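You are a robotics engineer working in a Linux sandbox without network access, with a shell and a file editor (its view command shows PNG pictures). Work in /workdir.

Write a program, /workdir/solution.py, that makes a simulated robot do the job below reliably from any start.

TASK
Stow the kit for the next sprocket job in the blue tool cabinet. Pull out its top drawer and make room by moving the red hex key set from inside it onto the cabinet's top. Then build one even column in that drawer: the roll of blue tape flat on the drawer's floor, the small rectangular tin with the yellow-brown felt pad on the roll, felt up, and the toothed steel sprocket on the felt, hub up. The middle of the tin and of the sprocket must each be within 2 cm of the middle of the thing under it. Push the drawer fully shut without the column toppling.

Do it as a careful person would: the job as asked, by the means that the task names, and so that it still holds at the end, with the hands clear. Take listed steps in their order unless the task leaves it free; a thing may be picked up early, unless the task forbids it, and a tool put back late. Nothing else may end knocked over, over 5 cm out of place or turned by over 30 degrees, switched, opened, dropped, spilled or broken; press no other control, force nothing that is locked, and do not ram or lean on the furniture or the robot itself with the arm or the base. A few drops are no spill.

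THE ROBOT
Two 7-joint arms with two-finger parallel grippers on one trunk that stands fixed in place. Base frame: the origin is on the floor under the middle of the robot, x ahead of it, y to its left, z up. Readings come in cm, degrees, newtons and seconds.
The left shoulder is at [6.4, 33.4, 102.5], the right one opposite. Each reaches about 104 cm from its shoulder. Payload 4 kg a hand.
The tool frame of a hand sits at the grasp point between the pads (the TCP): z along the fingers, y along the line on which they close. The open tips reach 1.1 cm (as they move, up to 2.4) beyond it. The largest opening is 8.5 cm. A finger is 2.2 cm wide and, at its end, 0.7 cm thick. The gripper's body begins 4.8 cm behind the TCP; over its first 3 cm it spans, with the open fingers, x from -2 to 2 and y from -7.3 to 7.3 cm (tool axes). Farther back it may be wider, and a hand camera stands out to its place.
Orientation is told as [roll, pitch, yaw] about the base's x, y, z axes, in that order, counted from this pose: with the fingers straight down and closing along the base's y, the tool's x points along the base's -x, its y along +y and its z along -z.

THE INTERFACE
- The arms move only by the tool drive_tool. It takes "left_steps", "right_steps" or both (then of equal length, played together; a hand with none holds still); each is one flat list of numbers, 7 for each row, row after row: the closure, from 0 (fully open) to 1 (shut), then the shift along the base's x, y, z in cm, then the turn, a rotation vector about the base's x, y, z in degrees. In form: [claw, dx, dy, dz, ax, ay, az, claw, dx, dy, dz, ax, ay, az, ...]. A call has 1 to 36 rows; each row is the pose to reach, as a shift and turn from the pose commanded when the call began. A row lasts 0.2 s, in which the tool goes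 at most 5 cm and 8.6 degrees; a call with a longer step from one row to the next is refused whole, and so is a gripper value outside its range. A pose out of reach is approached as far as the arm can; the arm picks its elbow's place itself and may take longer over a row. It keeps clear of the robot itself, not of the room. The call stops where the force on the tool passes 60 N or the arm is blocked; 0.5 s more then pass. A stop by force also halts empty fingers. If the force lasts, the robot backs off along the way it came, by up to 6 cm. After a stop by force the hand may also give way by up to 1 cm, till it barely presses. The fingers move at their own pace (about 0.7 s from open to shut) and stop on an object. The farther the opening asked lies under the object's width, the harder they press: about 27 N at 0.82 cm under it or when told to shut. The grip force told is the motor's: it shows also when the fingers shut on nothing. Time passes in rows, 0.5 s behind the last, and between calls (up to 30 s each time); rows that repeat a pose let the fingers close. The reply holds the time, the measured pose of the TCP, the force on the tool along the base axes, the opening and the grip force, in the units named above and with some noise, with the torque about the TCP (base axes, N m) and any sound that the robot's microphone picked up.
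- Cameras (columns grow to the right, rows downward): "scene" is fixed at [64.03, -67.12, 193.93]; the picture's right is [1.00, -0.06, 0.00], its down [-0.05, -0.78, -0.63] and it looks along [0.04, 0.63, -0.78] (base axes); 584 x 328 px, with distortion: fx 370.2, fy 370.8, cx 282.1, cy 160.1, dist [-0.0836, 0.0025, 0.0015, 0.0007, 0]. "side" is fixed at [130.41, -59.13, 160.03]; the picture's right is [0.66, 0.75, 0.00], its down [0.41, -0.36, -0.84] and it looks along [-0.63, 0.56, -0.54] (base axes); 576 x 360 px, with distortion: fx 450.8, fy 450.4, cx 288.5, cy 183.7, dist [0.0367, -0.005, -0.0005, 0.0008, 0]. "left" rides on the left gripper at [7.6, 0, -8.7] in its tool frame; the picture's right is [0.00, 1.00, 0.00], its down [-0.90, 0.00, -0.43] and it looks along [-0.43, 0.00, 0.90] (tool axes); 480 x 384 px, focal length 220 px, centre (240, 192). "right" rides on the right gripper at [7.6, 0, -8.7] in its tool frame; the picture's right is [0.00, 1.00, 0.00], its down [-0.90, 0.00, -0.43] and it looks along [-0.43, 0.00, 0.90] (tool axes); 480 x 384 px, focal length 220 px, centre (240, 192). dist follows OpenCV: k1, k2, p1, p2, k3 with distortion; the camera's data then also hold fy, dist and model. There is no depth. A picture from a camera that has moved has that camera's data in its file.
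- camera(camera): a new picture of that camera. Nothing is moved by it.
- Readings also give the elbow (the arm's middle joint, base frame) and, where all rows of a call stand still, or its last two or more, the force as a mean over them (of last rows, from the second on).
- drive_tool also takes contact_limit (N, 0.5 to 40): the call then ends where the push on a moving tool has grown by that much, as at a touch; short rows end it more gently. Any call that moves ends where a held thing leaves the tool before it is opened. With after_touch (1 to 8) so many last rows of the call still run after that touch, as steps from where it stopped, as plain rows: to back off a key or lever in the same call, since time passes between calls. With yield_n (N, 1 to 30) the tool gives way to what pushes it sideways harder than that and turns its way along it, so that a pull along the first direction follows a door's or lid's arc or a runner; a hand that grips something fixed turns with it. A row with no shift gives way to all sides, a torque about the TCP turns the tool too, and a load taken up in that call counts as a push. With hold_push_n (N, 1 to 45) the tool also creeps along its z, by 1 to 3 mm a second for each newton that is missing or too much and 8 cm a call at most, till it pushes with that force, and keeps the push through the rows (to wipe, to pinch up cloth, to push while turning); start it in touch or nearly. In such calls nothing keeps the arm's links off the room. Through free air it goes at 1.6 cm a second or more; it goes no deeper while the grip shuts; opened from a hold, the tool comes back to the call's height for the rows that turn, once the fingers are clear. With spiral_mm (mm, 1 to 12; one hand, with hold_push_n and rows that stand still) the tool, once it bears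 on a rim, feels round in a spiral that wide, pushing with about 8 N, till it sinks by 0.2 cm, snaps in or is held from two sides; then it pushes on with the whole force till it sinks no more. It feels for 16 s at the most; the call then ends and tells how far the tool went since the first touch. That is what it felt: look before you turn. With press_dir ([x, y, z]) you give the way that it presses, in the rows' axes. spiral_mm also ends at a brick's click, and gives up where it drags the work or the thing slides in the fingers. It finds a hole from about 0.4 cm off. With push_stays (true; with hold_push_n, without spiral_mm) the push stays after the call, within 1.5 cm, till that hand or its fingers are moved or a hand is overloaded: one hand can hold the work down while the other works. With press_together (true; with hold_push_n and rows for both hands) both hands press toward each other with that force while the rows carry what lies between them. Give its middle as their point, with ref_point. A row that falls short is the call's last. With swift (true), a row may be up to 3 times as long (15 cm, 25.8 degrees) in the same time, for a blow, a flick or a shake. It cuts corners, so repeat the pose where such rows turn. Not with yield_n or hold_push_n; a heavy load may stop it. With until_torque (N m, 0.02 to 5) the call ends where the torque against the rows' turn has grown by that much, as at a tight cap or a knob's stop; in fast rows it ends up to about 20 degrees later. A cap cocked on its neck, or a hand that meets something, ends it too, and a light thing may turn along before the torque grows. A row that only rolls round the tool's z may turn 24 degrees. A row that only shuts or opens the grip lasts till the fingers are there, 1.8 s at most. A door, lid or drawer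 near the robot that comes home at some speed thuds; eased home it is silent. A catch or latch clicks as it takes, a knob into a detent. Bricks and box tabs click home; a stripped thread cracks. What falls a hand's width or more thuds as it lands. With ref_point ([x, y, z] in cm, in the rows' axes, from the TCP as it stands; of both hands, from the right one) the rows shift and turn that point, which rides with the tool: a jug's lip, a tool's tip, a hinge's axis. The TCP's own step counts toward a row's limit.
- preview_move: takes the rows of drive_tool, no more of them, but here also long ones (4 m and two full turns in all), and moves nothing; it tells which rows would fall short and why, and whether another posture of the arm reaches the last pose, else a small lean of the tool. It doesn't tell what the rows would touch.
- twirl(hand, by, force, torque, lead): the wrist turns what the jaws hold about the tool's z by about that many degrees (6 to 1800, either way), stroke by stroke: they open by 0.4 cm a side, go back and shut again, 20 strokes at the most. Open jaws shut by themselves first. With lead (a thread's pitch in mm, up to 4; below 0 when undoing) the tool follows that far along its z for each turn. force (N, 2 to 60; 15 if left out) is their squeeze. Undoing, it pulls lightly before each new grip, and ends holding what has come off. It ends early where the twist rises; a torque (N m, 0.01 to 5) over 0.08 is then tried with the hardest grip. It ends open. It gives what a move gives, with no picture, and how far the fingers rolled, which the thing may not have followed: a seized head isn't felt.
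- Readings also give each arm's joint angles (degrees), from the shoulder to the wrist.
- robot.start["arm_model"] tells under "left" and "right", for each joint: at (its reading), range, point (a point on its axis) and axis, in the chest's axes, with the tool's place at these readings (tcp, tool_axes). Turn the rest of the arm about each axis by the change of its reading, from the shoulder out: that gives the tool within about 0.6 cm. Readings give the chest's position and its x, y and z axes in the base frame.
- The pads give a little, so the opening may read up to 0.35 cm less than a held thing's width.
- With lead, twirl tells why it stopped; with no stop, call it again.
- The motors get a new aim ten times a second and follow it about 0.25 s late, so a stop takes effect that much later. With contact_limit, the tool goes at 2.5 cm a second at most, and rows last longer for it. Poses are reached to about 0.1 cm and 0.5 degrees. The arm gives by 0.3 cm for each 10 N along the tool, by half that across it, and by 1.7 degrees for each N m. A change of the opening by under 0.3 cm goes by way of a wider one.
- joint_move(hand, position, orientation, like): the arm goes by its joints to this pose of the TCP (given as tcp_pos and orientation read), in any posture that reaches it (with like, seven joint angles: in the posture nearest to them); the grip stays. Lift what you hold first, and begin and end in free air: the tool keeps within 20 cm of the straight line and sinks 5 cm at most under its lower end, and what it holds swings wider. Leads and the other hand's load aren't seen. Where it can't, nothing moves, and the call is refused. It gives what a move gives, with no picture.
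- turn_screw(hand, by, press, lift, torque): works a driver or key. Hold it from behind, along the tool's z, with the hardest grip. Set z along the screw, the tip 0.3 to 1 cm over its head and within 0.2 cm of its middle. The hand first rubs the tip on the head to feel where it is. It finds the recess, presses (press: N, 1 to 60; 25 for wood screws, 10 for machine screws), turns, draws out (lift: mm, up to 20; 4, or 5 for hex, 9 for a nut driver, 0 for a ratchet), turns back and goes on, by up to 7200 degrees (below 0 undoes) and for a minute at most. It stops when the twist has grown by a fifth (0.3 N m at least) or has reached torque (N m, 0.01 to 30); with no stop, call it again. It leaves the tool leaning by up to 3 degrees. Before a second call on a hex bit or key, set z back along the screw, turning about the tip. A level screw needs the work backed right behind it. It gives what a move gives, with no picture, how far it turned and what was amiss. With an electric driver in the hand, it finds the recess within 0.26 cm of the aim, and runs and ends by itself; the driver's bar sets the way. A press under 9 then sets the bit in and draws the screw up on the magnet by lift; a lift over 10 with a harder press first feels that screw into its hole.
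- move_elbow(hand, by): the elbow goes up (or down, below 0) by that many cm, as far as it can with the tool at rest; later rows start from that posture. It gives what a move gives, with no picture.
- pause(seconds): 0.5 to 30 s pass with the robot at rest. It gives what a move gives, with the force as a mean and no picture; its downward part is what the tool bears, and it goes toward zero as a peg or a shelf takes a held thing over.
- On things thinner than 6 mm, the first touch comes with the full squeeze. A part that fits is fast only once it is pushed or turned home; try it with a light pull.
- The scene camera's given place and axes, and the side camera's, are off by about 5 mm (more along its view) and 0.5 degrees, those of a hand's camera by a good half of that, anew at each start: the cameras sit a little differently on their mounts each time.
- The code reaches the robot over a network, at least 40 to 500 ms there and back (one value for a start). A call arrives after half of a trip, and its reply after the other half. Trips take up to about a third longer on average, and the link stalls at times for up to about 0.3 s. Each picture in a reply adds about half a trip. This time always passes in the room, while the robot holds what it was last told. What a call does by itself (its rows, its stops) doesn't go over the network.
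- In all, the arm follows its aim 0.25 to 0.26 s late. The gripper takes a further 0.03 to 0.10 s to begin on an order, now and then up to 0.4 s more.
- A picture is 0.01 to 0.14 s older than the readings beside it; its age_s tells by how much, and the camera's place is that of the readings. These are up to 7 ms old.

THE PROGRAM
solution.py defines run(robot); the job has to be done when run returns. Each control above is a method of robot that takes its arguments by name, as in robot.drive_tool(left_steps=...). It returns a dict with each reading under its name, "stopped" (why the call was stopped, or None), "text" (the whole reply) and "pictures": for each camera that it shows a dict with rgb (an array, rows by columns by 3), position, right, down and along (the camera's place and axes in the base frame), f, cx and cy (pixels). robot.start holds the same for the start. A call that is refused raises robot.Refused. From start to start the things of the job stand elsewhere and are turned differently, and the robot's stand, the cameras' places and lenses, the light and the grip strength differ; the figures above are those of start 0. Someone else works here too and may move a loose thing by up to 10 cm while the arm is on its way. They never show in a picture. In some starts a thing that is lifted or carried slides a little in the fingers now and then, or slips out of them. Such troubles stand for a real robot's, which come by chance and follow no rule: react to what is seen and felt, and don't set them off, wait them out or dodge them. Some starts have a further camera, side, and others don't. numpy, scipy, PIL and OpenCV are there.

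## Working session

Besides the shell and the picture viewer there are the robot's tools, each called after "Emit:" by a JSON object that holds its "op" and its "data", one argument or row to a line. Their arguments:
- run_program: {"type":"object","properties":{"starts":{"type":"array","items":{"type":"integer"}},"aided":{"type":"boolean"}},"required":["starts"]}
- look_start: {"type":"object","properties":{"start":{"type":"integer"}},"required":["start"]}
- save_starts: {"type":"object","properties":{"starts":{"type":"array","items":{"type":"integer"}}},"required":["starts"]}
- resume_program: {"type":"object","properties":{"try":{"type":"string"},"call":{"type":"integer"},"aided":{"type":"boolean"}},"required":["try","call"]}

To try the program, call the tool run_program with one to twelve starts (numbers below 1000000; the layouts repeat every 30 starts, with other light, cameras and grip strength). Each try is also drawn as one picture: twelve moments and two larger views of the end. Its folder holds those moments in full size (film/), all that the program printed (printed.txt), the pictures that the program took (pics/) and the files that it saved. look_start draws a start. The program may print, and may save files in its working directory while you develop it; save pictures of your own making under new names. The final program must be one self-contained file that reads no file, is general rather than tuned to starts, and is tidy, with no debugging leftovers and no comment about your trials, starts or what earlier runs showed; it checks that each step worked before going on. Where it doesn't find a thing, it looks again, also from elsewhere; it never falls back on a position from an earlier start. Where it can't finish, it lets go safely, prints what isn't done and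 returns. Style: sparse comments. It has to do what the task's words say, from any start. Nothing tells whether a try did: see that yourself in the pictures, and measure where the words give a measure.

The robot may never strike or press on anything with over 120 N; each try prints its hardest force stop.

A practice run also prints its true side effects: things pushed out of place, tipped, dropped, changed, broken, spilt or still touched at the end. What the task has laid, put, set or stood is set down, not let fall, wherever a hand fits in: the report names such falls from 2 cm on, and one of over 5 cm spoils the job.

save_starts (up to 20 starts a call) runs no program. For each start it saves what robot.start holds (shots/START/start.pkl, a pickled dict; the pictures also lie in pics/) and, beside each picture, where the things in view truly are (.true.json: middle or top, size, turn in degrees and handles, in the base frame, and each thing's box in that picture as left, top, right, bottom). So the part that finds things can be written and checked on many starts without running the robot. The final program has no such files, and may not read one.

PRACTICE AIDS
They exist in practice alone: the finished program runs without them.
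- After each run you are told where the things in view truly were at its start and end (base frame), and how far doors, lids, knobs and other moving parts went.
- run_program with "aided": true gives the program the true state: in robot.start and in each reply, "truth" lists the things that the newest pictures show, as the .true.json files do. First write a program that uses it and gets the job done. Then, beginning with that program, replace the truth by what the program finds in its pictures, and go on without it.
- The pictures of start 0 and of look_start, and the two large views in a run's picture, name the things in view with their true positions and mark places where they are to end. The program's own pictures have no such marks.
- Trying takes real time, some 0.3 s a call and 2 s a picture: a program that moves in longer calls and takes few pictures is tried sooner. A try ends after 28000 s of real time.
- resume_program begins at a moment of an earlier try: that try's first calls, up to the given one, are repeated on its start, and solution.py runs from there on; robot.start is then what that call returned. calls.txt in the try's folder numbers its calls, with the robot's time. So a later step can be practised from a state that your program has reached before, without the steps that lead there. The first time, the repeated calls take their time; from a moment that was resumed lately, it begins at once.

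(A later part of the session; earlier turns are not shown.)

Emit:
{"op": "run_program", "data": {
  "starts": [33,35,37,38,40,41,42,45],
  "aided": true
}}

```text
start 33: the program ran to its end; ended at 335 s after 134 calls; force stops 0; side effects: none; picture: runs/009_start33/film.png
truly, at the start (base frame, cm): top tool cabinet drawer middle [56.7, -21.3, 87.2], slid to 0.0 (shut 0.0, open 37.5); tool cabinet top top [63.6, -28.3, 96.0], turned -135.0 degrees; masking tape middle [43.6, -29.3, 97.2], turned -133.0 degrees; oiled felt pad middle [72.7, -34.8, 96.9], turned -131.0 degrees; timing sprocket middle [56.2, -11.5, 97.2], turned -16.0 degrees
truly, at the end (base frame, cm): top tool cabinet drawer middle [56.7, -21.3, 87.2], slid to -0.0 (shut 0.0, open 37.5); hex key set middle [58.7, -27.8, 97.4], turned 15.0 degrees; tool cabinet top top [63.6, -28.3, 96.0], turned -135.0 degrees; masking tape middle [60.5, -25.0, 86.5], turned -133.0 degrees; oiled felt pad middle [60.6, -25.0, 88.7], turned -133.0 degrees; timing sprocket middle [60.6, -24.9, 90.8], turned -16.0 degrees
truly, parts that move: top tool cabinet drawer slides from 0 (shut) to 375 (open) mm: 0 at the start, 0 to 359 on the way, -0 at the end; second tool cabinet drawer slides from 0 (shut) to 375 (open) mm: 0 at the start, 0 to 0 on the way, 0 at the end; third tool cabinet drawer slides from 0 (shut) to 375 (open) mm: 0 at the start, 0 to 0 on the way, 0 at the end; fourth tool cabinet drawer slides from 0 (shut) to 375 (open) mm: 0 at the start, 0 to 0 on the way, 0 at the end

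start 35: the program ran to its end; ended at 321 s after 132 calls; force stops 0; side effects: none; picture: runs/009_start35/film.png
truly, at the start (base frame, cm): top tool cabinet drawer middle [56.7, -21.3, 87.2], slid to 0.0 (shut 0.0, open 37.5); tool cabinet top top [63.6, -28.3, 96.0], turned -135.0 degrees; masking tape middle [45.7, -24.7, 97.2], turned -42.0 degrees; oiled felt pad middle [57.3, -34.4, 96.9], turned 4.0 degrees; timing sprocket middle [73.3, 2.4, 97.2], turned 21.0 degrees; socket middle [59.7, -46.4, 97.4], turned -135.0 degrees; second tool cabinet drawer middle [56.7, -21.3, 77.9], slid to 0.0 (shut 0.0, open 37.5)
truly, at the end (base frame, cm): top tool cabinet drawer middle [56.7, -21.3, 87.2], slid to -0.0 (shut 0.0, open 37.5); hex key set middle [38.9, -36.0, 97.4], turned 69.0 degrees; tool cabinet top top [63.6, -28.3, 96.0], turned -135.0 degrees; masking tape middle [60.3, -24.9, 86.5], turned -42.0 degrees; oiled felt pad middle [60.4, -24.9, 88.7], turned 4.0 degrees; timing sprocket middle [60.4, -24.8, 90.8], turned 1.0 degrees
truly, parts that move: top tool cabinet drawer slides from 0 (shut) to 375 (open) mm: 0 at the start, 0 to 360.3 on the way, -0 at the end; second tool cabinet drawer slides from 0 (shut) to 375 (open) mm: 0 at the start, 0 to 0 on the way, 0 at the end; third tool cabinet drawer slides from 0 (shut) to 375 (open) mm: 0 at the start, 0 to 0 on the way, 0 at the end; fourth tool cabinet drawer slides from 0 (shut) to 375 (open) mm: 0 at the start, 0 to 0 on the way, 0 at the end

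start 37: the program ran to its end; ended at 348 s after 135 calls; force stops 0; side effects: none; picture: runs/009_start37/film.png
truly, at the start (base frame, cm): top tool cabinet drawer middle [60.2, -17.8, 87.2], slid to 0.0 (shut 0.0, open 37.5); tool cabinet top top [67.2, -24.7, 96.0], turned -135.0 degrees; masking tape middle [55.6, -32.0, 97.2], turned 117.0 degrees; oiled felt pad middle [65.4, -7.3, 96.9], turned -65.0 degrees; timing sprocket middle [85.6, -10.5, 97.2], turned -29.0 degrees; socket middle [63.8, -42.3, 97.4], turned -135.0 degrees
truly, at the end (base frame, cm): top tool cabinet drawer middle [60.2, -17.8, 87.2], slid to -0.0 (shut 0.0, open 37.5); hex key set middle [56.5, -18.8, 97.4], turned 61.0 degrees; tool cabinet top top [67.2, -24.7, 96.0], turned -135.0 degrees; masking tape middle [60.9, -24.4, 86.5], turned 119.0 degrees; oiled felt pad middle [60.8, -24.4, 88.7], turned -85.0 degrees; timing sprocket middle [60.8, -24.4, 90.8], turned -28.0 degrees
truly, parts that move: top tool cabinet drawer slides from 0 (shut) to 375 (open) mm: 0 at the start, 0 to 357.8 on the way, -0 at the end; second tool cabinet drawer slides from 0 (shut) to 375 (open) mm: 0 at the start, 0 to 0 on the way, 0 at the end; third tool cabinet drawer slides from 0 (shut) to 375 (open) mm: 0 at the start, 0 to 0 on the way, 0 at the end; fourth tool cabinet drawer slides from 0 (shut) to 375 (open) mm: 0 at the start, 0 to 0 on the way, 0 at the end

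start 38: the program ran to its end; ended at 343 s after 133 calls; force stops 0; side effects: none; picture: runs/009_start38/film.png
truly, at the start (base frame, cm): top tool cabinet drawer middle [60.2, -24.8, 87.2], slid to 0.0 (shut 0.0, open 37.5); tool cabinet top top [67.2, -31.8, 96.0], turned -135.0 degrees; masking tape middle [45.5, -48.6, 97.2], turned -22.0 degrees; oiled felt pad middle [73.3, -25.0, 96.9], turned -36.0 degrees; timing sprocket middle [75.0, -3.1, 97.2], turned -26.0 degrees; socket middle [61.7, -51.4, 97.4], turned -135.0 degrees
truly, at the end (base frame, cm): top tool cabinet drawer middle [60.2, -24.8, 87.2], slid to -0.0 (shut 0.0, open 37.5); hex key set middle [52.6, -29.8, 97.4], turned -44.0 degrees; tool cabinet top top [67.2, -31.8, 96.0], turned -135.0 degrees; masking tape middle [63.8, -28.3, 86.5], turned -21.0 degrees; oiled felt pad middle [63.8, -28.3, 88.7], turned -36.0 degrees; timing sprocket middle [63.7, -28.3, 90.8], turned -26.0 degrees
truly, parts that move: top tool cabinet drawer slides from 0 (shut) to 375 (open) mm: 0 at the start, 0 to 358 on the way, -0 at the end; second tool cabinet drawer slides from 0 (shut) to 375 (open) mm: 0 at the start, 0 to 0 on the way, 0 at the end; third tool cabinet drawer slides from 0 (shut) to 375 (open) mm: 0 at the start, 0 to 0 on the way, 0 at the end; fourth tool cabinet drawer slides from 0 (shut) to 375 (open) mm: 0 at the start, 0 to 0 on the way, 0 at the end

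start 40: the program ran to its end; ended at 377 s after 136 calls; force stops 0; side effects: none; picture: runs/009_start40/film.png
truly, at the start (base frame, cm): top tool cabinet drawer middle [60.2, -17.8, 87.2], slid to 0.0 (shut 0.0, open 37.5); tool cabinet top top [67.2, -24.7, 96.0], turned -135.0 degrees; masking tape middle [47.1, -41.0, 97.2], turned -109.0 degrees; oiled felt pad middle [71.9, -13.8, 96.9], turned -13.0 degrees; timing sprocket middle [70.1, 3.1, 97.2], turned 150.0 degrees; socket middle [65.7, -40.4, 97.4], turned -135.0 degrees; second tool cabinet drawer middle [60.2, -17.8, 77.9], slid to 0.0 (shut 0.0, open 37.5)
truly, at the end (base frame, cm): top tool cabinet drawer middle [60.2, -17.8, 87.2], slid to -0.0 (shut 0.0, open 37.5); hex key set middle [49.1, -25.6, 97.4], turned 179.0 degrees; tool cabinet top top [67.2, -24.7, 96.0], turned -135.0 degrees; masking tape middle [61.1, -24.3, 86.5], turned -108.0 degrees; oiled felt pad middle [61.1, -24.4, 88.7], turned -13.0 degrees; timing sprocket middle [61.0, -24.6, 90.8], turned 170.0 degrees
truly, parts that move: top tool cabinet drawer slides from 0 (shut) to 375 (open) mm: 0 at the start, 0 to 359.4 on the way, -0 at the end; second tool cabinet drawer slides from 0 (shut) to 375 (open) mm: 0 at the start, 0 to 0 on the way, 0 at the end; third tool cabinet drawer slides from 0 (shut) to 375 (open) mm: 0 at the start, 0 to 0 on the way, 0 at the end; fourth tool cabinet drawer slides from 0 (shut) to 375 (open) mm: 0 at the start, 0 to 0 on the way, 0 at the end

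start 41: the program ran to its end; ended at 394 s after 144 calls; force stops 0; side effects: none; picture: runs/009_start41/film.png
truly, at the start (base frame, cm): top tool cabinet drawer middle [53.1, -17.8, 87.2], slid to 0.0 (shut 0.0, open 37.5); tool cabinet top top [60.1, -24.7, 96.0], turned -135.0 degrees; masking tape middle [40.7, -35.1, 97.2], turned -106.0 degrees; oiled felt pad middle [60.2, -41.9, 96.9], turned -13.0 degrees; timing sprocket middle [62.6, -5.1, 97.2], turned 84.0 degrees; socket middle [59.1, -54.9, 97.4], turned -135.0 degrees
truly, at the end (base frame, cm): top tool cabinet drawer middle [53.1, -17.8, 87.2], slid to -0.0 (shut 0.0, open 37.5); hex key set middle [49.4, -18.6, 97.4], turned -136.0 degrees; tool cabinet top top [60.1, -24.7, 96.0], turned -135.0 degrees; masking tape middle [55.8, -20.5, 86.5], turned -106.0 degrees; oiled felt pad middle [55.9, -20.4, 88.7], turned -13.0 degrees; timing sprocket middle [55.9, -20.4, 90.8], turned 81.0 degrees
truly, parts that move: top tool cabinet drawer slides from 0 (shut) to 375 (open) mm: 0 at the start, 0 to 329.9 on the way, -0 at the end; second tool cabinet drawer slides from 0 (shut) to 375 (open) mm: 0 at the start, 0 to 0 on the way, 0 at the end; third tool cabinet drawer slides from 0 (shut) to 375 (open) mm: 0 at the start, 0 to 0 on the way, 0 at the end; fourth tool cabinet drawer slides from 0 (shut) to 375 (open) mm: 0 at the start, 0 to 0 on the way, 0 at the end

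start 42: the program ran to its end; ended at 328 s after 139 calls; force stops 0; side effects: none; picture: runs/009_start42/film.png
truly, at the start (base frame, cm): top tool cabinet drawer middle [56.7, -21.3, 87.2], slid to 0.0 (shut 0.0, open 37.5); tool cabinet top top [63.6, -28.3, 96.0], turned -135.0 degrees; masking tape middle [48.4, -41.8, 97.2], turned 20.0 degrees; oiled felt pad middle [65.8, -45.4, 96.9], turned 69.0 degrees; timing sprocket middle [81.9, -8.3, 97.2], turned -166.0 degrees; second tool cabinet drawer middle [56.7, -21.3, 77.9], slid to 0.0 (shut 0.0, open 37.5); socket middle [60.2, -55.9, 97.4], turned -135.0 degrees
truly, at the end (base frame, cm): top tool cabinet drawer middle [56.7, -21.3, 87.2], slid to -0.0 (shut 0.0, open 37.5); hex key set middle [54.5, -20.6, 97.4], turned -168.0 degrees; tool cabinet top top [63.6, -28.3, 96.0], turned -135.0 degrees; masking tape middle [60.2, -24.9, 86.5], turned 20.0 degrees; oiled felt pad middle [60.2, -24.8, 88.7], turned 68.0 degrees; timing sprocket middle [60.1, -24.8, 90.8], turned -166.0 degrees
truly, parts that move: top tool cabinet drawer slides from 0 (shut) to 375 (open) mm: 0 at the start, 0 to 360.1 on the way, -0 at the end; second tool cabinet drawer slides from 0 (shut) to 375 (open) mm: 0 at the start, 0 to 0 on the way, 0 at the end; third tool cabinet drawer slides from 0 (shut) to 375 (open) mm: 0 at the start, 0 to 0 on the way, 0 at the end; fourth tool cabinet drawer slides from 0 (shut) to 375 (open) mm: 0 at the start, 0 to 0 on the way, 0 at the end

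start 45: the program ran to its end; ended at 361 s after 137 calls; force stops 0; side effects: none; picture: runs/009_start45/film.png
truly, at the start (base frame, cm): top tool cabinet drawer middle [60.2, -17.8, 87.2], slid to 0.0 (shut 0.0, open 37.5); tool cabinet top top [67.2, -24.7, 96.0], turned -135.0 degrees; masking tape middle [44.3, -37.0, 97.2], turned -30.0 degrees; oiled felt pad middle [61.7, -36.8, 96.9], turned -54.0 degrees; timing sprocket middle [67.2, -0.2, 97.2], turned -136.0 degrees; socket middle [55.9, -50.2, 97.4], turned -135.0 degrees; second tool cabinet drawer middle [60.2, -17.8, 77.9], slid to 0.0 (shut 0.0, open 37.5)
truly, at the end (base frame, cm): top tool cabinet drawer middle [60.2, -17.8, 87.2], slid to -0.0 (shut 0.0, open 37.5); hex key set middle [53.9, -21.2, 97.4], turned 157.0 degrees; tool cabinet top top [67.2, -24.7, 96.0], turned -135.0 degrees; masking tape middle [61.1, -24.2, 86.5], turned -29.0 degrees; oiled felt pad middle [61.2, -24.3, 88.7], turned -54.0 degrees; timing sprocket middle [61.1, -24.6, 90.8], turned -155.0 degrees
truly, parts that move: top tool cabinet drawer slides from 0 (shut) to 375 (open) mm: 0 at the start, 0 to 360.9 on the way, -0 at the end; second tool cabinet drawer slides from 0 (shut) to 375 (open) mm: 0 at the start, 0 to 0 on the way, 0 at the end; third tool cabinet drawer slides from 0 (shut) to 375 (open) mm: 0 at the start, 0 to 0 on the way, 0 at the end; fourth tool cabinet drawer slides from 0 (shut) to 375 (open) mm: 0 at the start, 0 to 0 on the way, 0 at the end
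```

```bash
cd /workdir/dev && python3 lg.py '009*'; cat ../runs/009*/printed.txt
```

```text
== 009_start33
L1 +tape[13.6, 14.6, 96.0]m0.86 +felt[-10.9, -1.9, 96.0]m0.94 +spro[17.2, -6.7, 96.0]m2.06 +othe0[-19.0, 21.0, 96.0]m0.0; L2 +hex [30.1, -12.6, 85.2]m0.83; 
 ('hex key set', False) TAKE right 1.11 tilt 0.0 SET 0.08 
 ('tape roll', True) TAKE right 1.9 tilt 0.0 SET 0.08 
 ('felt tin', True) TAKE right 1.17 tilt 15.0 SET 0.81 
 ('sprocket', True) TAKE right 1.89 tilt 0.0 SET 0.04 <heard: click> shut True 0.22061244171891808
== 009_start35
L1 +tape[15.2, 10.2, 96.0]m0.78 +felt[0.2, 8.8, 96.0]m0.95 +spro[14.9, -28.5, 96.0]m1.79 +othe0[-9.6, 15.4, 96.0]m0.0; L2 +hex [35.8, -7.0, 85.2]m0.88; 
 ('hex key set', False) TAKE right 1.83 tilt 0.0 SET 0.04 
 ('tape roll', True) TAKE right 1.91 tilt 0.0 SET 0.02 
 ('felt tin', True) TAKE right 1.86 tilt 0.0 SET 0.03 
 ('sprocket', True) TAKE right 1.21 tilt 25.0 SET 0.03 <heard: click> shut True 0.09371921664972863
== 009_start37
L1 +tape[3.1, 13.2, 96.0]m0.8 +felt[13.6, -11.2, 96.0]m0.95 +spro[-2.9, -23.2, 96.0]m1.21 +othe0[-9.8, 14.4, 96.0]m0.0; L2 +hex [37.2, -2.2, 85.2]m0.85; 
 ('hex key set', False) TAKE right 1.91 tilt 0.0 SET 0.06 
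 ('tape roll', True) TAKE right 1.87 tilt 0.0 SET 0.06 
 ('felt tin', True) TAKE left 1.3 tilt 25.0 L14 hex :E0.6; SET 0. 
 ('sprocket', True) TAKE right 1.0 tilt 35.0 SET 0.07 L22 hex :E0.6; <heard: click> shut True 0.16561404329893278
== 009_start38
L1 +tape[3.4, 27.2, 96.0]m0.81 +felt[0.6, -9.1, 96.0]m0.95 +spro[14.9, -25.8, 96.0]m2.12 +othe0[-9.8, 17.3, 96.0]m0.0; L2 +hex [34.2, 11.5, 85.2]m0.89; 
 ('hex key set', False) TAKE right 1.93 tilt 0.0 SET -0.03 
 ('tape roll', True) TAKE right 1.85 tilt 0.0 SET 0.12 
 ('felt tin', True) TAKE right 1.36 tilt 25.0 SET 0.48 
 ('sprocket', True) TAKE right 1.25 tilt 25.0 SET 0.04 <heard: click> shut True 0.186936343188118
== 009_start40
L2 +tape[2.8, 25.6, 96.0]m0.81 +felt[4.4, -11.2, 96.0]m0.95 +spro[17.6, -21.8, 96.0]m1.38 +othe0[-10.0, 12.1, 96.0]m0.0; L3 +hex [37.2, 13.3, 85.2]m0.83; 
 ('hex key set', False) TAKE right 1.92 tilt 0.0 SET -0.09 
 ('tape roll', True) TAKE right 1.82 tilt 0.0 SET -0.01 
 ('felt tin', True) TAKE right 1.37 tilt 25.0 SET 0.12 
 ('sprocket', True) TAKE left 1.32 tilt 25.0 SET 0.05 <heard: click> shut True 0.1249254515105505
== 009_start41
L1 +tape[6.3, 21.1, 96.0]m0.88 +felt[-12.2, 12.0, 96.0]m0.95 +spro[12.2, -15.6, 96.0]m1.41 +othe0[-19.2, 20.7, 96.0]m0.0; L2 +hex [30.1, 10.3, 85.2]m0.83; 
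 ('hex key set', False) DRAG L4 ~hex [30.0, 10.9, 85.2]>[38.0, 14.7, 85.2]; 
 ('hex key set', False) TAKE right 1.85 tilt 0.0 SET 0. 
 ('tape roll', True) TAKE right 1.87 tilt 0.0 SET -0.05 
 ('felt tin', True) TAKE right 1.71 tilt 0.0 SET 0.07 
 ('sprocket', True) TAKE right 1.6 tilt 15.0 SET 0.12 <heard: click> shut True 0.13680474013004806
== 009_start42
L1 +tape[1.2, 20.3, 96.0]m0.85 +felt[-13.6, 10.6, 96.0]m0.94 +spro[1.2, -27.0, 96.0]m1.85 +othe0[-16.9, 21.7, 96.0]m0.0; L2 +hex [43.4, -7.7, 85.2]m0.82; 
 ('hex key set', False) TAKE right 1.89 tilt 0.0 SET -0.05 
 ('tape roll', True) TAKE right 1.85 tilt 0.0 SET 0. 
 ('felt tin', True) TAKE right 1.39 tilt 0.0 L14 ~felt[-13.6, 10.5, 96.0]>[-5.9, 9.9, 96.0]; GONE 
 ('felt tin', True) TAKE right 1.73 tilt 0.0 SET 0.06 
 ('sprocket', True) TAKE right 1.11 tilt 35.0 SET 0.04 <heard: click> shut True 0.0374886281290066
== 009_start45
L2 +felt[-4.6, 12.4, 96.0]m0.96 +spro[17.3, -17.4, 96.0]m1.69 +tape[7.5, 24.8, 96.0]m0.82 +othe0[-9.7, 25.8, 96.0]m0.0; L3 +hex [34.2, 4.8, 85.2]m0.86; 
 ('hex key set', False) TAKE right 1.93 tilt 0.0 SET 0.03 
 ('tape roll', True) TAKE right 1.87 tilt 0.0 SET -0.04 
 ('felt tin', True) TAKE right 1.74 tilt 0.0 SET 0.01 
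 ('sprocket', True) TAKE left 1.35 tilt 25.0 SET 0.02 <heard: click> shut True 0.07250135884817008
```

Emit:
{"op": "run_program", "data": {
  "starts": [46,47,48,49,51,52,53,54,55,56,57,58],
  "aided": true
}}

```text
start 46: the program ran to its end; ended at 372 s after 149 calls; force stops 0; side effects: none; picture: runs/010_start46/film.png
truly, at the start (base frame, cm): top tool cabinet drawer middle [56.7, -28.4, 87.2], slid to 0.0 (shut 0.0, open 37.5); tool cabinet top top [63.6, -35.3, 96.0], turned -135.0 degrees; masking tape middle [57.7, -51.0, 97.2], turned 52.0 degrees; oiled felt pad middle [37.6, -44.9, 96.9], turned -156.0 degrees; timing sprocket middle [61.7, -26.6, 97.2], turned 134.0 degrees; socket middle [48.1, -65.0, 97.4], turned -135.0 degrees
truly, at the end (base frame, cm): top tool cabinet drawer middle [56.7, -28.4, 87.2], slid to -0.0 (shut 0.0, open 37.5); hex key set middle [48.7, -33.4, 97.4], turned 64.0 degrees; tool cabinet top top [63.6, -35.3, 96.0], turned -135.0 degrees; masking tape middle [64.7, -27.4, 86.5], turned 51.0 degrees; oiled felt pad middle [64.8, -27.3, 88.7], turned -165.0 degrees; timing sprocket middle [64.8, -27.2, 90.8], turned 127.0 degrees
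truly, parts that move: top tool cabinet drawer slides from 0 (shut) to 375 (open) mm: 0 at the start, 0 to 359.3 on the way, -0 at the end; second tool cabinet drawer slides from 0 (shut) to 375 (open) mm: 0 at the start, 0 to 0 on the way, 0 at the end; third tool cabinet drawer slides from 0 (shut) to 375 (open) mm: 0 at the start, 0 to 0 on the way, 0 at the end; fourth tool cabinet drawer slides from 0 (shut) to 375 (open) mm: 0 at the start, 0 to 0 on the way, 0 at the end

start 47: the program ran to its end; ended at 363 s after 133 calls; force stops 0; side effects: none; picture: runs/010_start47/film.png
truly, at the start (base frame, cm): top tool cabinet drawer middle [56.7, -21.3, 87.2], slid to 0.0 (shut 0.0, open 37.5); tool cabinet top top [63.6, -28.3, 96.0], turned -135.0 degrees; masking tape middle [44.3, -39.8, 97.2], turned -35.0 degrees; oiled felt pad middle [56.2, -17.7, 96.9], turned -174.0 degrees; timing sprocket middle [74.0, -15.3, 97.2], turned -105.0 degrees; socket middle [58.2, -47.9, 97.4], turned -135.0 degrees; second tool cabinet drawer middle [56.7, -21.3, 77.9], slid to 0.0 (shut 0.0, open 37.5)
truly, at the end (base frame, cm): top tool cabinet drawer middle [56.7, -21.3, 87.2], slid to -0.0 (shut 0.0, open 37.5); hex key set middle [60.1, -34.7, 97.4], turned 1.0 degrees; tool cabinet top top [63.6, -28.3, 96.0], turned -135.0 degrees; masking tape middle [60.2, -24.7, 86.5], turned -33.0 degrees; oiled felt pad middle [60.3, -24.6, 88.7], turned -174.0 degrees; timing sprocket middle [60.3, -24.6, 90.8], turned -112.0 degrees
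truly, parts that move: top tool cabinet drawer slides from 0 (shut) to 375 (open) mm: 0 at the start, 0 to 357.9 on the way, -0 at the end; second tool cabinet drawer slides from 0 (shut) to 375 (open) mm: 0 at the start, 0 to 0 on the way, 0 at the end; third tool cabinet drawer slides from 0 (shut) to 375 (open) mm: 0 at the start, 0 to 0 on the way, 0 at the end; fourth tool cabinet drawer slides from 0 (shut) to 375 (open) mm: 0 at the start, 0 to 0 on the way, 0 at the end

start 48: the program ran to its end; ended at 346 s after 134 calls; force stops 0; side effects: none; picture: runs/010_start48/film.png
truly, at the start (base frame, cm): top tool cabinet drawer middle [56.7, -21.3, 87.2], slid to 0.0 (shut 0.0, open 37.5); tool cabinet top top [63.6, -28.3, 96.0], turned -135.0 degrees; masking tape middle [67.8, -45.3, 97.2], turned 134.0 degrees; oiled felt pad middle [76.8, -14.4, 96.9], turned -14.0 degrees; timing sprocket middle [57.1, -12.9, 97.2], turned 9.0 degrees; socket middle [58.7, -54.4, 97.4], turned -135.0 degrees
truly, at the end (base frame, cm): top tool cabinet drawer middle [56.7, -21.3, 87.2], slid to -0.0 (shut 0.0, open 37.5); hex key set middle [44.6, -30.4, 97.4], turned 11.0 degrees; tool cabinet top top [63.6, -28.3, 96.0], turned -135.0 degrees; masking tape middle [60.6, -25.0, 86.5], turned 133.0 degrees; oiled felt pad middle [60.5, -24.8, 88.7], turned -14.0 degrees; timing sprocket middle [60.6, -24.8, 90.8], turned 9.0 degrees
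truly, parts that move: top tool cabinet drawer slides from 0 (shut) to 375 (open) mm: 0 at the start, 0 to 357.6 on the way, -0 at the end; second tool cabinet drawer slides from 0 (shut) to 375 (open) mm: 0 at the start, 0 to 0 on the way, 0 at the end; third tool cabinet drawer slides from 0 (shut) to 375 (open) mm: 0 at the start, 0 to 0 on the way, 0 at the end; fourth tool cabinet drawer slides from 0 (shut) to 375 (open) mm: 0 at the start, 0 to 0 on the way, 0 at the end

start 49: the program ran to its end; ended at 372 s after 164 calls; force stops 0; side effects: none; picture: runs/010_start49/film.png
truly, at the start (base frame, cm): top tool cabinet drawer middle [53.1, -17.8, 87.2], slid to 0.0 (shut 0.0, open 37.5); tool cabinet top top [60.1, -24.7, 96.0], turned -135.0 degrees; masking tape middle [59.7, -28.0, 97.2], turned 118.0 degrees; oiled felt pad middle [38.7, -32.9, 96.9], turned 35.0 degrees; timing sprocket middle [68.2, -3.7, 97.2], turned 36.0 degrees; socket middle [48.0, -51.0, 97.4], turned -135.0 degrees; second tool cabinet drawer middle [53.1, -17.8, 77.9], slid to 0.0 (shut 0.0, open 37.5)
truly, at the end (base frame, cm): top tool cabinet drawer middle [53.1, -17.8, 87.2], slid to -0.0 (shut 0.0, open 37.5); hex key set middle [52.0, -15.9, 97.4], turned -177.0 degrees; tool cabinet top top [60.1, -24.7, 96.0], turned -135.0 degrees; masking tape middle [55.6, -20.3, 86.5], turned 117.0 degrees; oiled felt pad middle [55.5, -20.6, 88.7], turned 36.0 degrees; timing sprocket middle [55.8, -20.6, 90.8], turned 38.0 degrees
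truly, parts that move: top tool cabinet drawer slides from 0 (shut) to 375 (open) mm: 0 at the start, 0 to 329 on the way, -0 at the end; second tool cabinet drawer slides from 0 (shut) to 375 (open) mm: 0 at the start, 0 to 0 on the way, 0 at the end; third tool cabinet drawer slides from 0 (shut) to 375 (open) mm: 0 at the start, 0 to 0 on the way, 0 at the end; fourth tool cabinet drawer slides from 0 (shut) to 375 (open) mm: 0 at the start, 0 to 0 on the way, 0 at the end

start 51: the program ran to its end; ended at 325 s after 131 calls; force stops 0; side effects: none; picture: runs/010_start51/film.png
truly, at the start (base frame, cm): top tool cabinet drawer middle [56.7, -21.3, 87.2], slid to 0.0 (shut 0.0, open 37.5); tool cabinet top top [63.6, -28.3, 96.0], turned -135.0 degrees; masking tape middle [67.6, -28.7, 97.2], turned -73.0 degrees; oiled felt pad middle [78.8, -16.4, 96.9], turned 163.0 degrees; timing sprocket middle [64.9, -4.8, 97.2], turned -33.0 degrees
truly, at the end (base frame, cm): top tool cabinet drawer middle [56.7, -21.3, 87.2], slid to -0.0 (shut 0.0, open 37.5); hex key set middle [50.2, -25.0, 97.4], turned -172.0 degrees; tool cabinet top top [63.6, -28.3, 96.0], turned -135.0 degrees; masking tape middle [60.2, -25.3, 86.5], turned -95.0 degrees; oiled felt pad middle [60.4, -25.4, 88.7], turned 162.0 degrees; timing sprocket middle [60.2, -25.4, 90.8], turned -34.0 degrees
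truly, parts that move: top tool cabinet drawer slides from 0 (shut) to 375 (open) mm: 0 at the start, 0 to 359.4 on the way, -0 at the end; second tool cabinet drawer slides from 0 (shut) to 375 (open) mm: 0 at the start, 0 to 0 on the way, 0 at the end; third tool cabinet drawer slides from 0 (shut) to 375 (open) mm: 0 at the start, 0 to 0 on the way, 0 at the end; fourth tool cabinet drawer slides from 0 (shut) to 375 (open) mm: 0 at the start, 0 to 0 on the way, 0 at the end

start 52: the program ran to its end; ended at 396 s after 139 calls; force stops 0; side effects: none; picture: runs/010_start52/film.png
truly, at the start (base frame, cm): top tool cabinet drawer middle [56.7, -21.3, 87.2], slid to 0.0 (shut 0.0, open 37.5); tool cabinet top top [63.6, -28.3, 96.0], turned -135.0 degrees; masking tape middle [55.4, -36.6, 97.2], turned -124.0 degrees; oiled felt pad middle [38.5, -33.5, 96.9], turned 113.0 degrees; timing sprocket middle [76.5, -12.1, 97.2], turned 164.0 degrees; socket middle [52.1, -47.8, 97.4], turned -135.0 degrees
truly, at the end (base frame, cm): top tool cabinet drawer middle [56.7, -21.3, 87.2], slid to -0.0 (shut 0.0, open 37.5); hex key set middle [53.3, -22.1, 97.4], turned 157.0 degrees; tool cabinet top top [63.6, -28.3, 96.0], turned -135.0 degrees; masking tape middle [60.1, -24.7, 86.5], turned -134.0 degrees; oiled felt pad middle [60.0, -24.8, 88.7], turned 112.0 degrees; timing sprocket middle [59.9, -24.8, 90.8], turned 172.0 degrees
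truly, parts that move: top tool cabinet drawer slides from 0 (shut) to 375 (open) mm: 0 at the start, 0 to 359.1 on the way, -0 at the end; second tool cabinet drawer slides from 0 (shut) to 375 (open) mm: 0 at the start, 0 to 0 on the way, 0 at the end; third tool cabinet drawer slides from 0 (shut) to 375 (open) mm: 0 at the start, 0 to 0 on the way, 0 at the end; fourth tool cabinet drawer slides from 0 (shut) to 375 (open) mm: 0 at the start, 0 to 0 on the way, 0 at the end

start 53: the program ran to its end; ended at 389 s after 135 calls; force stops 0; side effects: none; picture: runs/010_start53/film.png
truly, at the start (base frame, cm): top tool cabinet drawer middle [53.1, -17.8, 87.2], slid to 0.0 (shut 0.0, open 37.5); tool cabinet top top [60.1, -24.7, 96.0], turned -135.0 degrees; masking tape middle [31.0, -34.7, 97.2], turned 84.0 degrees; oiled felt pad middle [49.6, -12.9, 96.9], turned 39.0 degrees; timing sprocket middle [71.8, -25.7, 97.2], turned -34.0 degrees; second tool cabinet drawer middle [53.1, -17.8, 77.9], slid to 0.0 (shut 0.0, open 37.5); socket middle [46.7, -52.3, 97.4], turned -135.0 degrees
truly, at the end (base frame, cm): top tool cabinet drawer middle [53.1, -17.8, 87.2], slid to -0.0 (shut 0.0, open 37.5); hex key set middle [48.2, -31.3, 97.4], turned -99.0 degrees; tool cabinet top top [60.1, -24.7, 96.0], turned -135.0 degrees; masking tape middle [55.6, -20.1, 86.5], turned 84.0 degrees; oiled felt pad middle [55.7, -20.2, 88.7], turned 39.0 degrees; timing sprocket middle [55.7, -20.1, 90.8], turned -34.0 degrees
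truly, parts that move: top tool cabinet drawer slides from 0 (shut) to 375 (open) mm: 0 at the start, 0 to 329.6 on the way, -0 at the end; second tool cabinet drawer slides from 0 (shut) to 375 (open) mm: 0 at the start, 0 to 0 on the way, 0 at the end; third tool cabinet drawer slides from 0 (shut) to 375 (open) mm: 0 at the start, 0 to 0 on the way, 0 at the end; fourth tool cabinet drawer slides from 0 (shut) to 375 (open) mm: 0 at the start, 0 to 0 on the way, 0 at the end

start 54: the program ran to its end; ended at 393 s after 163 calls; force stops 0; side effects: none; picture: runs/010_start54/film.png
truly, at the start (base frame, cm): top tool cabinet drawer middle [56.7, -21.3, 87.2], slid to 0.0 (shut 0.0, open 37.5); tool cabinet top top [63.6, -28.3, 96.0], turned -135.0 degrees; masking tape middle [53.9, -37.2, 97.2], turned 48.0 degrees; oiled felt pad middle [62.1, -23.6, 96.9], turned 63.0 degrees; timing sprocket middle [82.5, -20.7, 97.2], turned 13.0 degrees; second tool cabinet drawer middle [56.7, -21.3, 77.9], slid to 0.0 (shut 0.0, open 37.5)
truly, at the end (base frame, cm): top tool cabinet drawer middle [56.7, -21.3, 87.2], slid to -0.0 (shut 0.0, open 37.5); hex key set middle [39.0, -36.4, 97.4], turned -69.0 degrees; tool cabinet top top [63.6, -28.3, 96.0], turned -135.0 degrees; masking tape middle [60.2, -24.5, 86.5], turned 49.0 degrees; oiled felt pad middle [60.2, -24.5, 88.7], turned 63.0 degrees; timing sprocket middle [60.3, -24.5, 90.8], turned 22.0 degrees
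truly, parts that move: top tool cabinet drawer slides from 0 (shut) to 375 (open) mm: 0 at the start, 0 to 356.7 on the way, -0 at the end; second tool cabinet drawer slides from 0 (shut) to 375 (open) mm: 0 at the start, 0 to 0 on the way, 0 at the end; third tool cabinet drawer slides from 0 (shut) to 375 (open) mm: 0 at the start, 0 to 0 on the way, 0 at the end; fourth tool cabinet drawer slides from 0 (shut) to 375 (open) mm: 0 at the start, 0 to 0 on the way, 0 at the end

start 55: the program ran to its end; ended at 400 s after 136 calls; force stops 0; side effects: none; picture: runs/010_start55/film.png
truly, at the start (base frame, cm): top tool cabinet drawer middle [56.7, -21.3, 87.2], slid to 0.0 (shut 0.0, open 37.5); tool cabinet top top [63.6, -28.3, 96.0], turned -135.0 degrees; masking tape middle [52.1, -21.8, 97.2], turned -176.0 degrees; oiled felt pad middle [72.7, -18.8, 96.9], turned 130.0 degrees; timing sprocket middle [62.5, -3.9, 97.2], turned -61.0 degrees
truly, at the end (base frame, cm): top tool cabinet drawer middle [56.7, -21.3, 87.2], slid to -0.0 (shut 0.0, open 37.5); hex key set middle [40.5, -37.6, 97.4], turned -66.0 degrees; tool cabinet top top [63.6, -28.3, 96.0], turned -135.0 degrees; masking tape middle [60.3, -24.8, 86.5], turned -176.0 degrees; oiled felt pad middle [60.3, -24.8, 88.7], turned 150.0 degrees; timing sprocket middle [60.3, -24.8, 90.8], turned -68.0 degrees
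truly, parts that move: top tool cabinet drawer slides from 0 (shut) to 375 (open) mm: 0 at the start, 0 to 359 on the way, -0 at the end; second tool cabinet drawer slides from 0 (shut) to 375 (open) mm: 0 at the start, 0 to 0 on the way, 0 at the end; third tool cabinet drawer slides from 0 (shut) to 375 (open) mm: 0 at the start, 0 to 0 on the way, 0 at the end; fourth tool cabinet drawer slides from 0 (shut) to 375 (open) mm: 0 at the start, 0 to 0 on the way, 0 at the end

start 56: the program ran to its end; ended at 370 s after 140 calls; force stops 0; side effects: none; picture: runs/010_start56/film.png
truly, at the start (base frame, cm): top tool cabinet drawer middle [53.1, -17.8, 87.2], slid to 0.0 (shut 0.0, open 37.5); tool cabinet top top [60.1, -24.7, 96.0], turned -135.0 degrees; masking tape middle [60.4, -38.5, 97.2], turned -71.0 degrees; oiled felt pad middle [39.1, -22.3, 96.9], turned 134.0 degrees; timing sprocket middle [51.6, -13.6, 97.2], turned -59.0 degrees; socket middle [55.9, -51.6, 97.4], turned -135.0 degrees
truly, at the end (base frame, cm): top tool cabinet drawer middle [53.1, -17.8, 87.2], slid to -0.0 (shut 0.0, open 37.5); hex key set middle [52.3, -26.8, 97.4], turned -7.0 degrees; tool cabinet top top [60.1, -24.7, 96.0], turned -135.0 degrees; masking tape middle [55.7, -20.4, 86.5], turned -69.0 degrees; oiled felt pad middle [55.6, -20.4, 88.7], turned 134.0 degrees; timing sprocket middle [55.7, -20.5, 90.8], turned -59.0 degrees
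truly, parts that move: top tool cabinet drawer slides from 0 (shut) to 375 (open) mm: 0 at the start, 0 to 327.7 on the way, -0 at the end; second tool cabinet drawer slides from 0 (shut) to 375 (open) mm: 0 at the start, 0 to 0 on the way, 0 at the end; third tool cabinet drawer slides from 0 (shut) to 375 (open) mm: 0 at the start, 0 to 0 on the way, 0 at the end; fourth tool cabinet drawer slides from 0 (shut) to 375 (open) mm: 0 at the start, 0 to 0 on the way, 0 at the end

start 57: the program ran to its end; ended at 330 s after 135 calls; force stops 0; side effects: none; picture: runs/010_start57/film.png
truly, at the start (base frame, cm): top tool cabinet drawer middle [56.7, -21.3, 87.2], slid to 0.0 (shut 0.0, open 37.5); tool cabinet top top [63.6, -28.3, 96.0], turned -135.0 degrees; masking tape middle [47.5, -51.1, 97.2], turned -117.0 degrees; oiled felt pad middle [49.6, -22.5, 96.9], turned -116.0 degrees; timing sprocket middle [84.7, -16.5, 97.2], turned 43.0 degrees; socket middle [58.8, -47.3, 97.4], turned -135.0 degrees; second tool cabinet drawer middle [56.7, -21.3, 77.9], slid to 0.0 (shut 0.0, open 37.5)
truly, at the end (base frame, cm): top tool cabinet drawer middle [56.7, -21.3, 87.2], slid to -0.0 (shut 0.0, open 37.5); hex key set middle [50.3, -36.0, 97.4], turned -46.0 degrees; tool cabinet top top [63.6, -28.3, 96.0], turned -135.0 degrees; masking tape middle [60.3, -24.8, 86.5], turned -118.0 degrees; oiled felt pad middle [60.3, -24.9, 88.7], turned -116.0 degrees; timing sprocket middle [60.2, -24.9, 90.8], turned 43.0 degrees
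truly, parts that move: top tool cabinet drawer slides from 0 (shut) to 375 (open) mm: 0 at the start, 0 to 357.6 on the way, -0 at the end; second tool cabinet drawer slides from 0 (shut) to 375 (open) mm: 0 at the start, 0 to 0 on the way, 0 at the end; third tool cabinet drawer slides from 0 (shut) to 375 (open) mm: 0 at the start, 0 to 0 on the way, 0 at the end; fourth tool cabinet drawer slides from 0 (shut) to 375 (open) mm: 0 at the start, 0 to 0 on the way, 0 at the end

start 58: the program ran to its end; ended at 371 s after 142 calls; force stops 0; side effects: none; picture: runs/010_start58/film.png
truly, at the start (base frame, cm): top tool cabinet drawer middle [63.7, -21.3, 87.2], slid to 0.0 (shut 0.0, open 37.5); tool cabinet top top [70.7, -28.3, 96.0], turned -135.0 degrees; masking tape middle [53.3, -23.9, 97.2], turned 101.0 degrees; oiled felt pad middle [77.5, -30.1, 96.9], turned -123.0 degrees; timing sprocket middle [77.1, -4.8, 97.2], turned 36.0 degrees; socket middle [57.6, -55.6, 97.4], turned -135.0 degrees; second tool cabinet drawer middle [63.7, -21.3, 77.9], slid to 0.0 (shut 0.0, open 37.5)
truly, at the end (base frame, cm): top tool cabinet drawer middle [63.7, -21.3, 87.2], slid to -0.0 (shut 0.0, open 37.5); hex key set middle [62.9, -36.3, 97.4], turned 63.0 degrees; tool cabinet top top [70.7, -28.3, 96.0], turned -135.0 degrees; masking tape middle [64.6, -27.6, 86.5], turned 100.0 degrees; oiled felt pad middle [64.7, -27.7, 88.7], turned -83.0 degrees; timing sprocket middle [64.8, -27.7, 90.8], turned 37.0 degrees
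truly, parts that move: top tool cabinet drawer slides from 0 (shut) to 375 (open) mm: 0 at the start, 0 to 359 on the way, -0 at the end; second tool cabinet drawer slides from 0 (shut) to 375 (open) mm: 0 at the start, 0 to 0 on the way, 0 at the end; third tool cabinet drawer slides from 0 (shut) to 375 (open) mm: 0 at the start, 0 to 0 on the way, 0 at the end; fourth tool cabinet drawer slides from 0 (shut) to 375 (open) mm: 0 at the start, 0 to 0 on the way, 0 at the end
```

```bash
cd /workdir/dev && python3 lg.py '010*'; cat ../runs/010*/printed.txt
```

```text
== 010_start46
L1 +tape[-6.9, 15.2, 96.0]m0.88 +felt[11.5, 25.0, 96.0]m0.95 +spro[7.6, -4.8, 96.0]m1.5 +othe0[-9.2, 30.2, 96.0]m0.0; L2 +hex [41.2, 19.2, 85.2]m0.87; 
 ('hex key set', False) TAKE right 1.43 tilt 15.0 SET 0.08 
 ('tape roll', True) TAKE right 1.7 tilt 0.0 SET 0.14 
 ('felt tin', True) TAKE right 1.86 tilt 0.0 L14 ~felt[11.7, 25.2, 96.0]>[3.6, 26.5, 96.0]; GONE 
 ('felt tin', True) TAKE right 1.75 tilt 0.0 
     drive r t229.5 p[39.78, -33.25, 102.36] o[0.1, -0.1, -172.STOP stopped in row 14 (right hand): the held thing left the tool; the commanded pose is now the measured one
 TROUBLE the felt tin did not arrive (stopped in row 14 (right hand): the held thing left the tool; the commanded pose is now the measured one) L17 ~felt[3.6, 26.6, 96.0]>[11.0, 21.5, 96.0]; 
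 ('felt tin', True) TAKE right 1.86 tilt 0.0 SET 0.09 
 ('sprocket', True) TAKE right 1.81 tilt 0.0 L24 hex :E0.7; L25 hex :E0.7; SET 0.16 L27 hex :E0.7; <heard: click> shut True 0.09936593344412693
== 010_start47
L1 +tape[5.4, 21.8, 96.0]m0.85 +felt[12.8, -2.1, 96.0]m0.95 +spro[1.9, -16.5, 96.0]m0.97 +othe0[-9.8, 17.5, 96.0]m0.0; L2 +hex [39.6, 16.6, 85.2]m0.86; 
 ('hex key set', False) TAKE right 1.7 tilt 0.0 SET 0.09 
 ('tape roll', True) TAKE right 1.86 tilt 0.0 SET -0.04 
 ('felt tin', True) TAKE right 1.91 tilt 0.0 SET 0.08 
 ('sprocket', True) TAKE right 1.36 tilt 25.0 SET 0.1 <heard: click> shut True 0.1378010750232256
== 010_start48
L1 +tape[-14.9, 9.1, 96.0]m0.77 +felt[0.6, -19.1, 96.0]m0.95 +spro[15.6, -6.2, 96.0]m1.9 +othe0[-14.7, 21.8, 96.0]m0.0; L2 +hex [44.0, -11.3, 85.2]m0.85; 
 ('hex key set', False) TAKE right 1.86 tilt 0.0 SET 0.09 
 ('tape roll', True) TAKE right 1.64 tilt 0.0 L8 hex :E0.6; L9 hex :E0.6; L10 hex :E0.6; L11 hex :E0.6; SET 0.1 L12 hex :E0.6; 
 ('felt tin', True) TAKE right 1.23 tilt 25.0 L13 hex :E0.6; L14 hex :E0.6; L15 hex :E0.6; L16 hex :E0.6; SET 0.39 L17 hex :E0.6; 
 ('sprocket', True) TAKE right 1.88 tilt 0.0 SET -0.01 <heard: click> shut True 0.2592188578637293
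== 010_start49
L1 +tape[-1.9, 2.5, 96.0]m0.82 +felt[9.4, 20.8, 96.0]m0.94 +spro[9.2, -20.7, 96.0]m1.34 +othe0[-9.7, 26.4, 96.0]m0.0; L2 +hex [37.6, -5.1, 85.2]m0.84; 
 ('hex key set', False) TAKE right 1.91 tilt 0.0 SET 0.03 
 ('tape roll', True) TAKE right 1.75 tilt 0.0 SET -0.03 
 ('felt tin', True) TAKE right 1.88 tilt 0.0 SET 0.1 
 ('sprocket', True) TAKE right 1.39 tilt 15.0 
     drive r t262.8 p[68.03, -3.65, 103.76] o[-0.1, 14.8, -149.STOP stopped in row 5 (right hand): the held thing left the tool; the commanded pose is now the measured one
 TROUBLE the sprocket did not arrive (stopped in row 5 (right hand): the held thing left the tool; the commanded pose is now the measured one) L20 hex :E0.6; 
 ('sprocket', True) TAKE right 1.41 tilt 15.0 L21 hex :E0.8; L22 hex :E0.8; 
     drive r t285.3 p[67.64, -3.84, 103.74] o[0.0, 14.9, -150.0STOP stopped in row 5 (right hand): the held thing left the tool; the commanded pose is now the measured one
 TROUBLE the sprocket did not arrive (stopped in row 5 (right hand): the held thing left the tool; the commanded pose is now the measured one) L23 hex :E0.6; 
 ('sprocket', True) TAKE right 1.45 tilt 15.0 L24 hex :E0.7; L25 hex :E0.7; L26 hex :E0.7; L27 hex :E0.7; SET 0.02 L28 hex :E0.7; <heard: click> shut True 0.2006412400981291
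== 010_start51
L1 +tape[-3.0, -2.5, 96.0]m0.84 +felt[-2.2, -19.1, 96.0]m0.95 +spro[15.8, -17.5, 96.0]m1.74 +othe0[-9.8, 15.2, 96.0]m0.0; L2 +hex [33.6, -15.4, 85.2]m0.87; 
 ('hex key set', False) TAKE right 1.73 tilt 0.0 SET -0.02 
 ('tape roll', True) TAKE right 1.66 tilt 0.0 L11 tape:E0.6; SET 0.33 
 ('felt tin', True) TAKE right 1.13 tilt 35.0 L16 felt:E0.6; SET 0.56 
 ('sprocket', True) TAKE right 1.54 tilt 15.0 SET 0.02 <heard: click> shut True 0.16603863472168043
== 010_start52
L1 +tape[-0.1, 11.7, 96.0]m0.81 +felt[14.2, 21.5, 96.0]m0.94 +spro[2.3, -20.5, 96.0]m1.1 +othe0[-5.4, 21.9, 96.0]m0.0; L2 +hex [30.4, 0.4, 85.2]m0.79; 
 ('hex key set', False) TAKE right 1.94 tilt 0.0 SET 0.01 
 ('tape roll', True) TAKE right 1.86 tilt 0.0 L8 hex :E0.6; L9 hex :E0.6; L10 hex :E0.6; L11 hex :E0.6; SET 0.08 L12 hex :E0.6; 
 ('felt tin', True) TAKE right 1.89 tilt 0.0 L14 ~felt[14.4, 21.5, 96.0]>[10.1, 12.8, 96.0]; GONE 
 ('felt tin', True) TAKE right 1.22 tilt 0.0 SET -0.02 
 ('sprocket', True) TAKE right 1.33 tilt 25.0 SET 0.14 <heard: click> shut True 0.07340761594206507
== 010_start53
L2 +felt[15.8, -1.0, 96.0]m0.94 +spro[-8.9, -7.7, 96.0]m2.06 +tape[13.5, 27.6, 96.0]m0.82 +othe0[-9.8, 28.4, 96.0]m0.0; L3 +hex [29.6, 14.9, 85.2]m0.84; 
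 ('hex key set', False) TAKE left 0.3 tilt 45.0 SET 0.04 
 ('tape roll', True) TAKE right 1.87 tilt 0.0 SET 0.02 
 ('felt tin', True) TAKE right 1.59 tilt 0.0 SET 0.06 
 ('sprocket', True) TAKE right 1.5 tilt 15.0 SET 0.01 <heard: click> shut True 0.03699603801868855
== 010_start54
L1 +tape[0.7, 13.3, 96.0]m0.84 +felt[4.4, -2.1, 96.0]m0.95 +spro[-8.0, -18.6, 96.0]m1.69 +othe0[-9.4, 25.2, 96.0]m0.0; L2 +hex [31.2, 10.0, 85.2]m0.79; 
 ('hex key set', False) TAKE right 1.92 tilt 0.0 L5 hex :E0.7; SET 0.37 
 ('tape roll', True) TAKE right 1.86 tilt 0.0 
     drive r t175.9 p[46.89, -27.2, 103.29] o[0.2, 0.1, -135.0]STOP stopped in row 10 (right hand): the held thing left the tool; the commanded pose is now the measured one
 TROUBLE the tape roll did not arrive (stopped in row 10 (right hand): the held thing left the tool; the commanded pose is now the measured one) L10 ~tape[0.6, 13.2, 96.0]>[3.6, 12.0, 96.0]; 
 ('tape roll', True) TAKE right 1.87 tilt 0.0 SET -0.05 
 ('felt tin', True) TAKE right 1.82 tilt 0.0 SET 0.08 
 ('sprocket', True) TAKE right 1.13 tilt 35.0 
     drive r t291.2 p[56.03, -15.82, 103.81] o[0.0, 35.0, 179.9STOP stopped in row 19 (right hand): the held thing left the tool; the commanded pose is now the measured one
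 TROUBLE the sprocket did not arrive (stopped in row 19 (right hand): the held thing left the tool; the commanded pose is now the measured one) L23 ~spro[-7.9, -18.7, 96.0]>[9.3, -6.7, 96.0]; 
 ('sprocket', True) TAKE right 1.7 tilt 0.0 SET 0.08 <heard: click> shut True 0.2123978225790781
== 010_start55
L1 +tape[12.7, 3.6, 96.0]m0.83 +felt[0.3, -13.1, 96.0]m0.95 +spro[18.0, -16.4, 96.0]m1.74 +othe0[-17.6, 21.7, 96.0]m0.0; L2 +hex [44.0, -20.2, 85.2]m0.85; 
 ('hex key set', False) TAKE left 0.96 tilt 25.0 SET 0.03 
 ('tape roll', True) TAKE right 1.91 tilt 0.0 SET 0.01 
 ('felt tin', True) TAKE right 1.04 tilt 35.0 SET 0.05 
 ('sprocket', True) TAKE left 1.48 tilt 15.0 SET 0.12 <heard: click> shut True 0.11335960853027308
== 010_start56
L2 +tape[-9.9, 9.3, 96.0]m0.94 +felt[16.6, 13.1, 96.0]m0.95 +spro[13.9, -2.0, 96.0]m2.47 +othe0[-15.7, 21.8, 96.0]m0.0; L3 +hex [36.5, -5.4, 85.2]m0.86; 
 ('hex key set', False) TAKE right 1.86 tilt 0.0 SET 0.1 
 ('tape roll', True) TAKE right 1.71 tilt 0.0 L10 ~tape[-9.8, 9.6, 96.0]>[-2.4, 15.6, 96.0]; GONE 
 ('tape roll', True) TAKE right 1.85 tilt 0.0 SET 0.14 
 ('felt tin', True) TAKE right 1.91 tilt 0.0 L16 hex :E0.7; L17 hex :E0.7; L18 hex :E0.7; L19 hex :E0.7; SET 0.03 L20 hex :E0.7; 
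 ('sprocket', True) TAKE right 1.92 tilt 0.0 SET -0. <heard: click> shut True 0.08752712539624281
== 010_start57
L1 +tape[-4.6, 27.5, 96.0]m0.81 +spro[-6.5, -23.2, 96.0]m1.52 +felt[14.1, 5.9, 96.0]m0.95 +othe0[-9.6, 16.5, 96.0]m0.0; L2 +hex [38.6, -16.6, 85.2]m0.85; 
 ('hex key set', False) TAKE right 1.61 tilt 0.0 SET 0.03 
 ('tape roll', True) TAKE right 1.77 tilt 0.0 SET 0.01 
 ('felt tin', True) TAKE right 1.91 tilt 0.0 SET 0.02 
 ('sprocket', True) TAKE right 1.09 tilt 35.0 SET 0.02 <heard: click> shut True 0.17290037067241978
== 010_start58
L2 +tape[15.3, 9.3, 96.0]m0.84 +felt[-6.0, -3.6, 96.0]m0.95 +spro[12.1, -21.1, 96.0]m1.07 +othe0[-9.8, 28.1, 96.0]m0.0; L3 +hex [39.2, -16.3, 85.2]m0.84; 
 ('hex key set', False) TAKE right 0.55 tilt 35.0 SET -0. 
 ('tape roll', True) TAKE right 1.91 tilt 0.0 SET 0.01 
 ('felt tin', True) TAKE right 0.93 tilt 35.0 SET -0.04 
 ('sprocket', True) TAKE right 1.17 tilt 35.0 L20 ~spro[12.1, -21.1, 96.0]>[7.5, -15.2, 96.0]; GONE 
 ('sprocket', True) TAKE right 1.36 tilt 25.0 SET 0.1 <heard: click> shut True 0.15589146627981934
```

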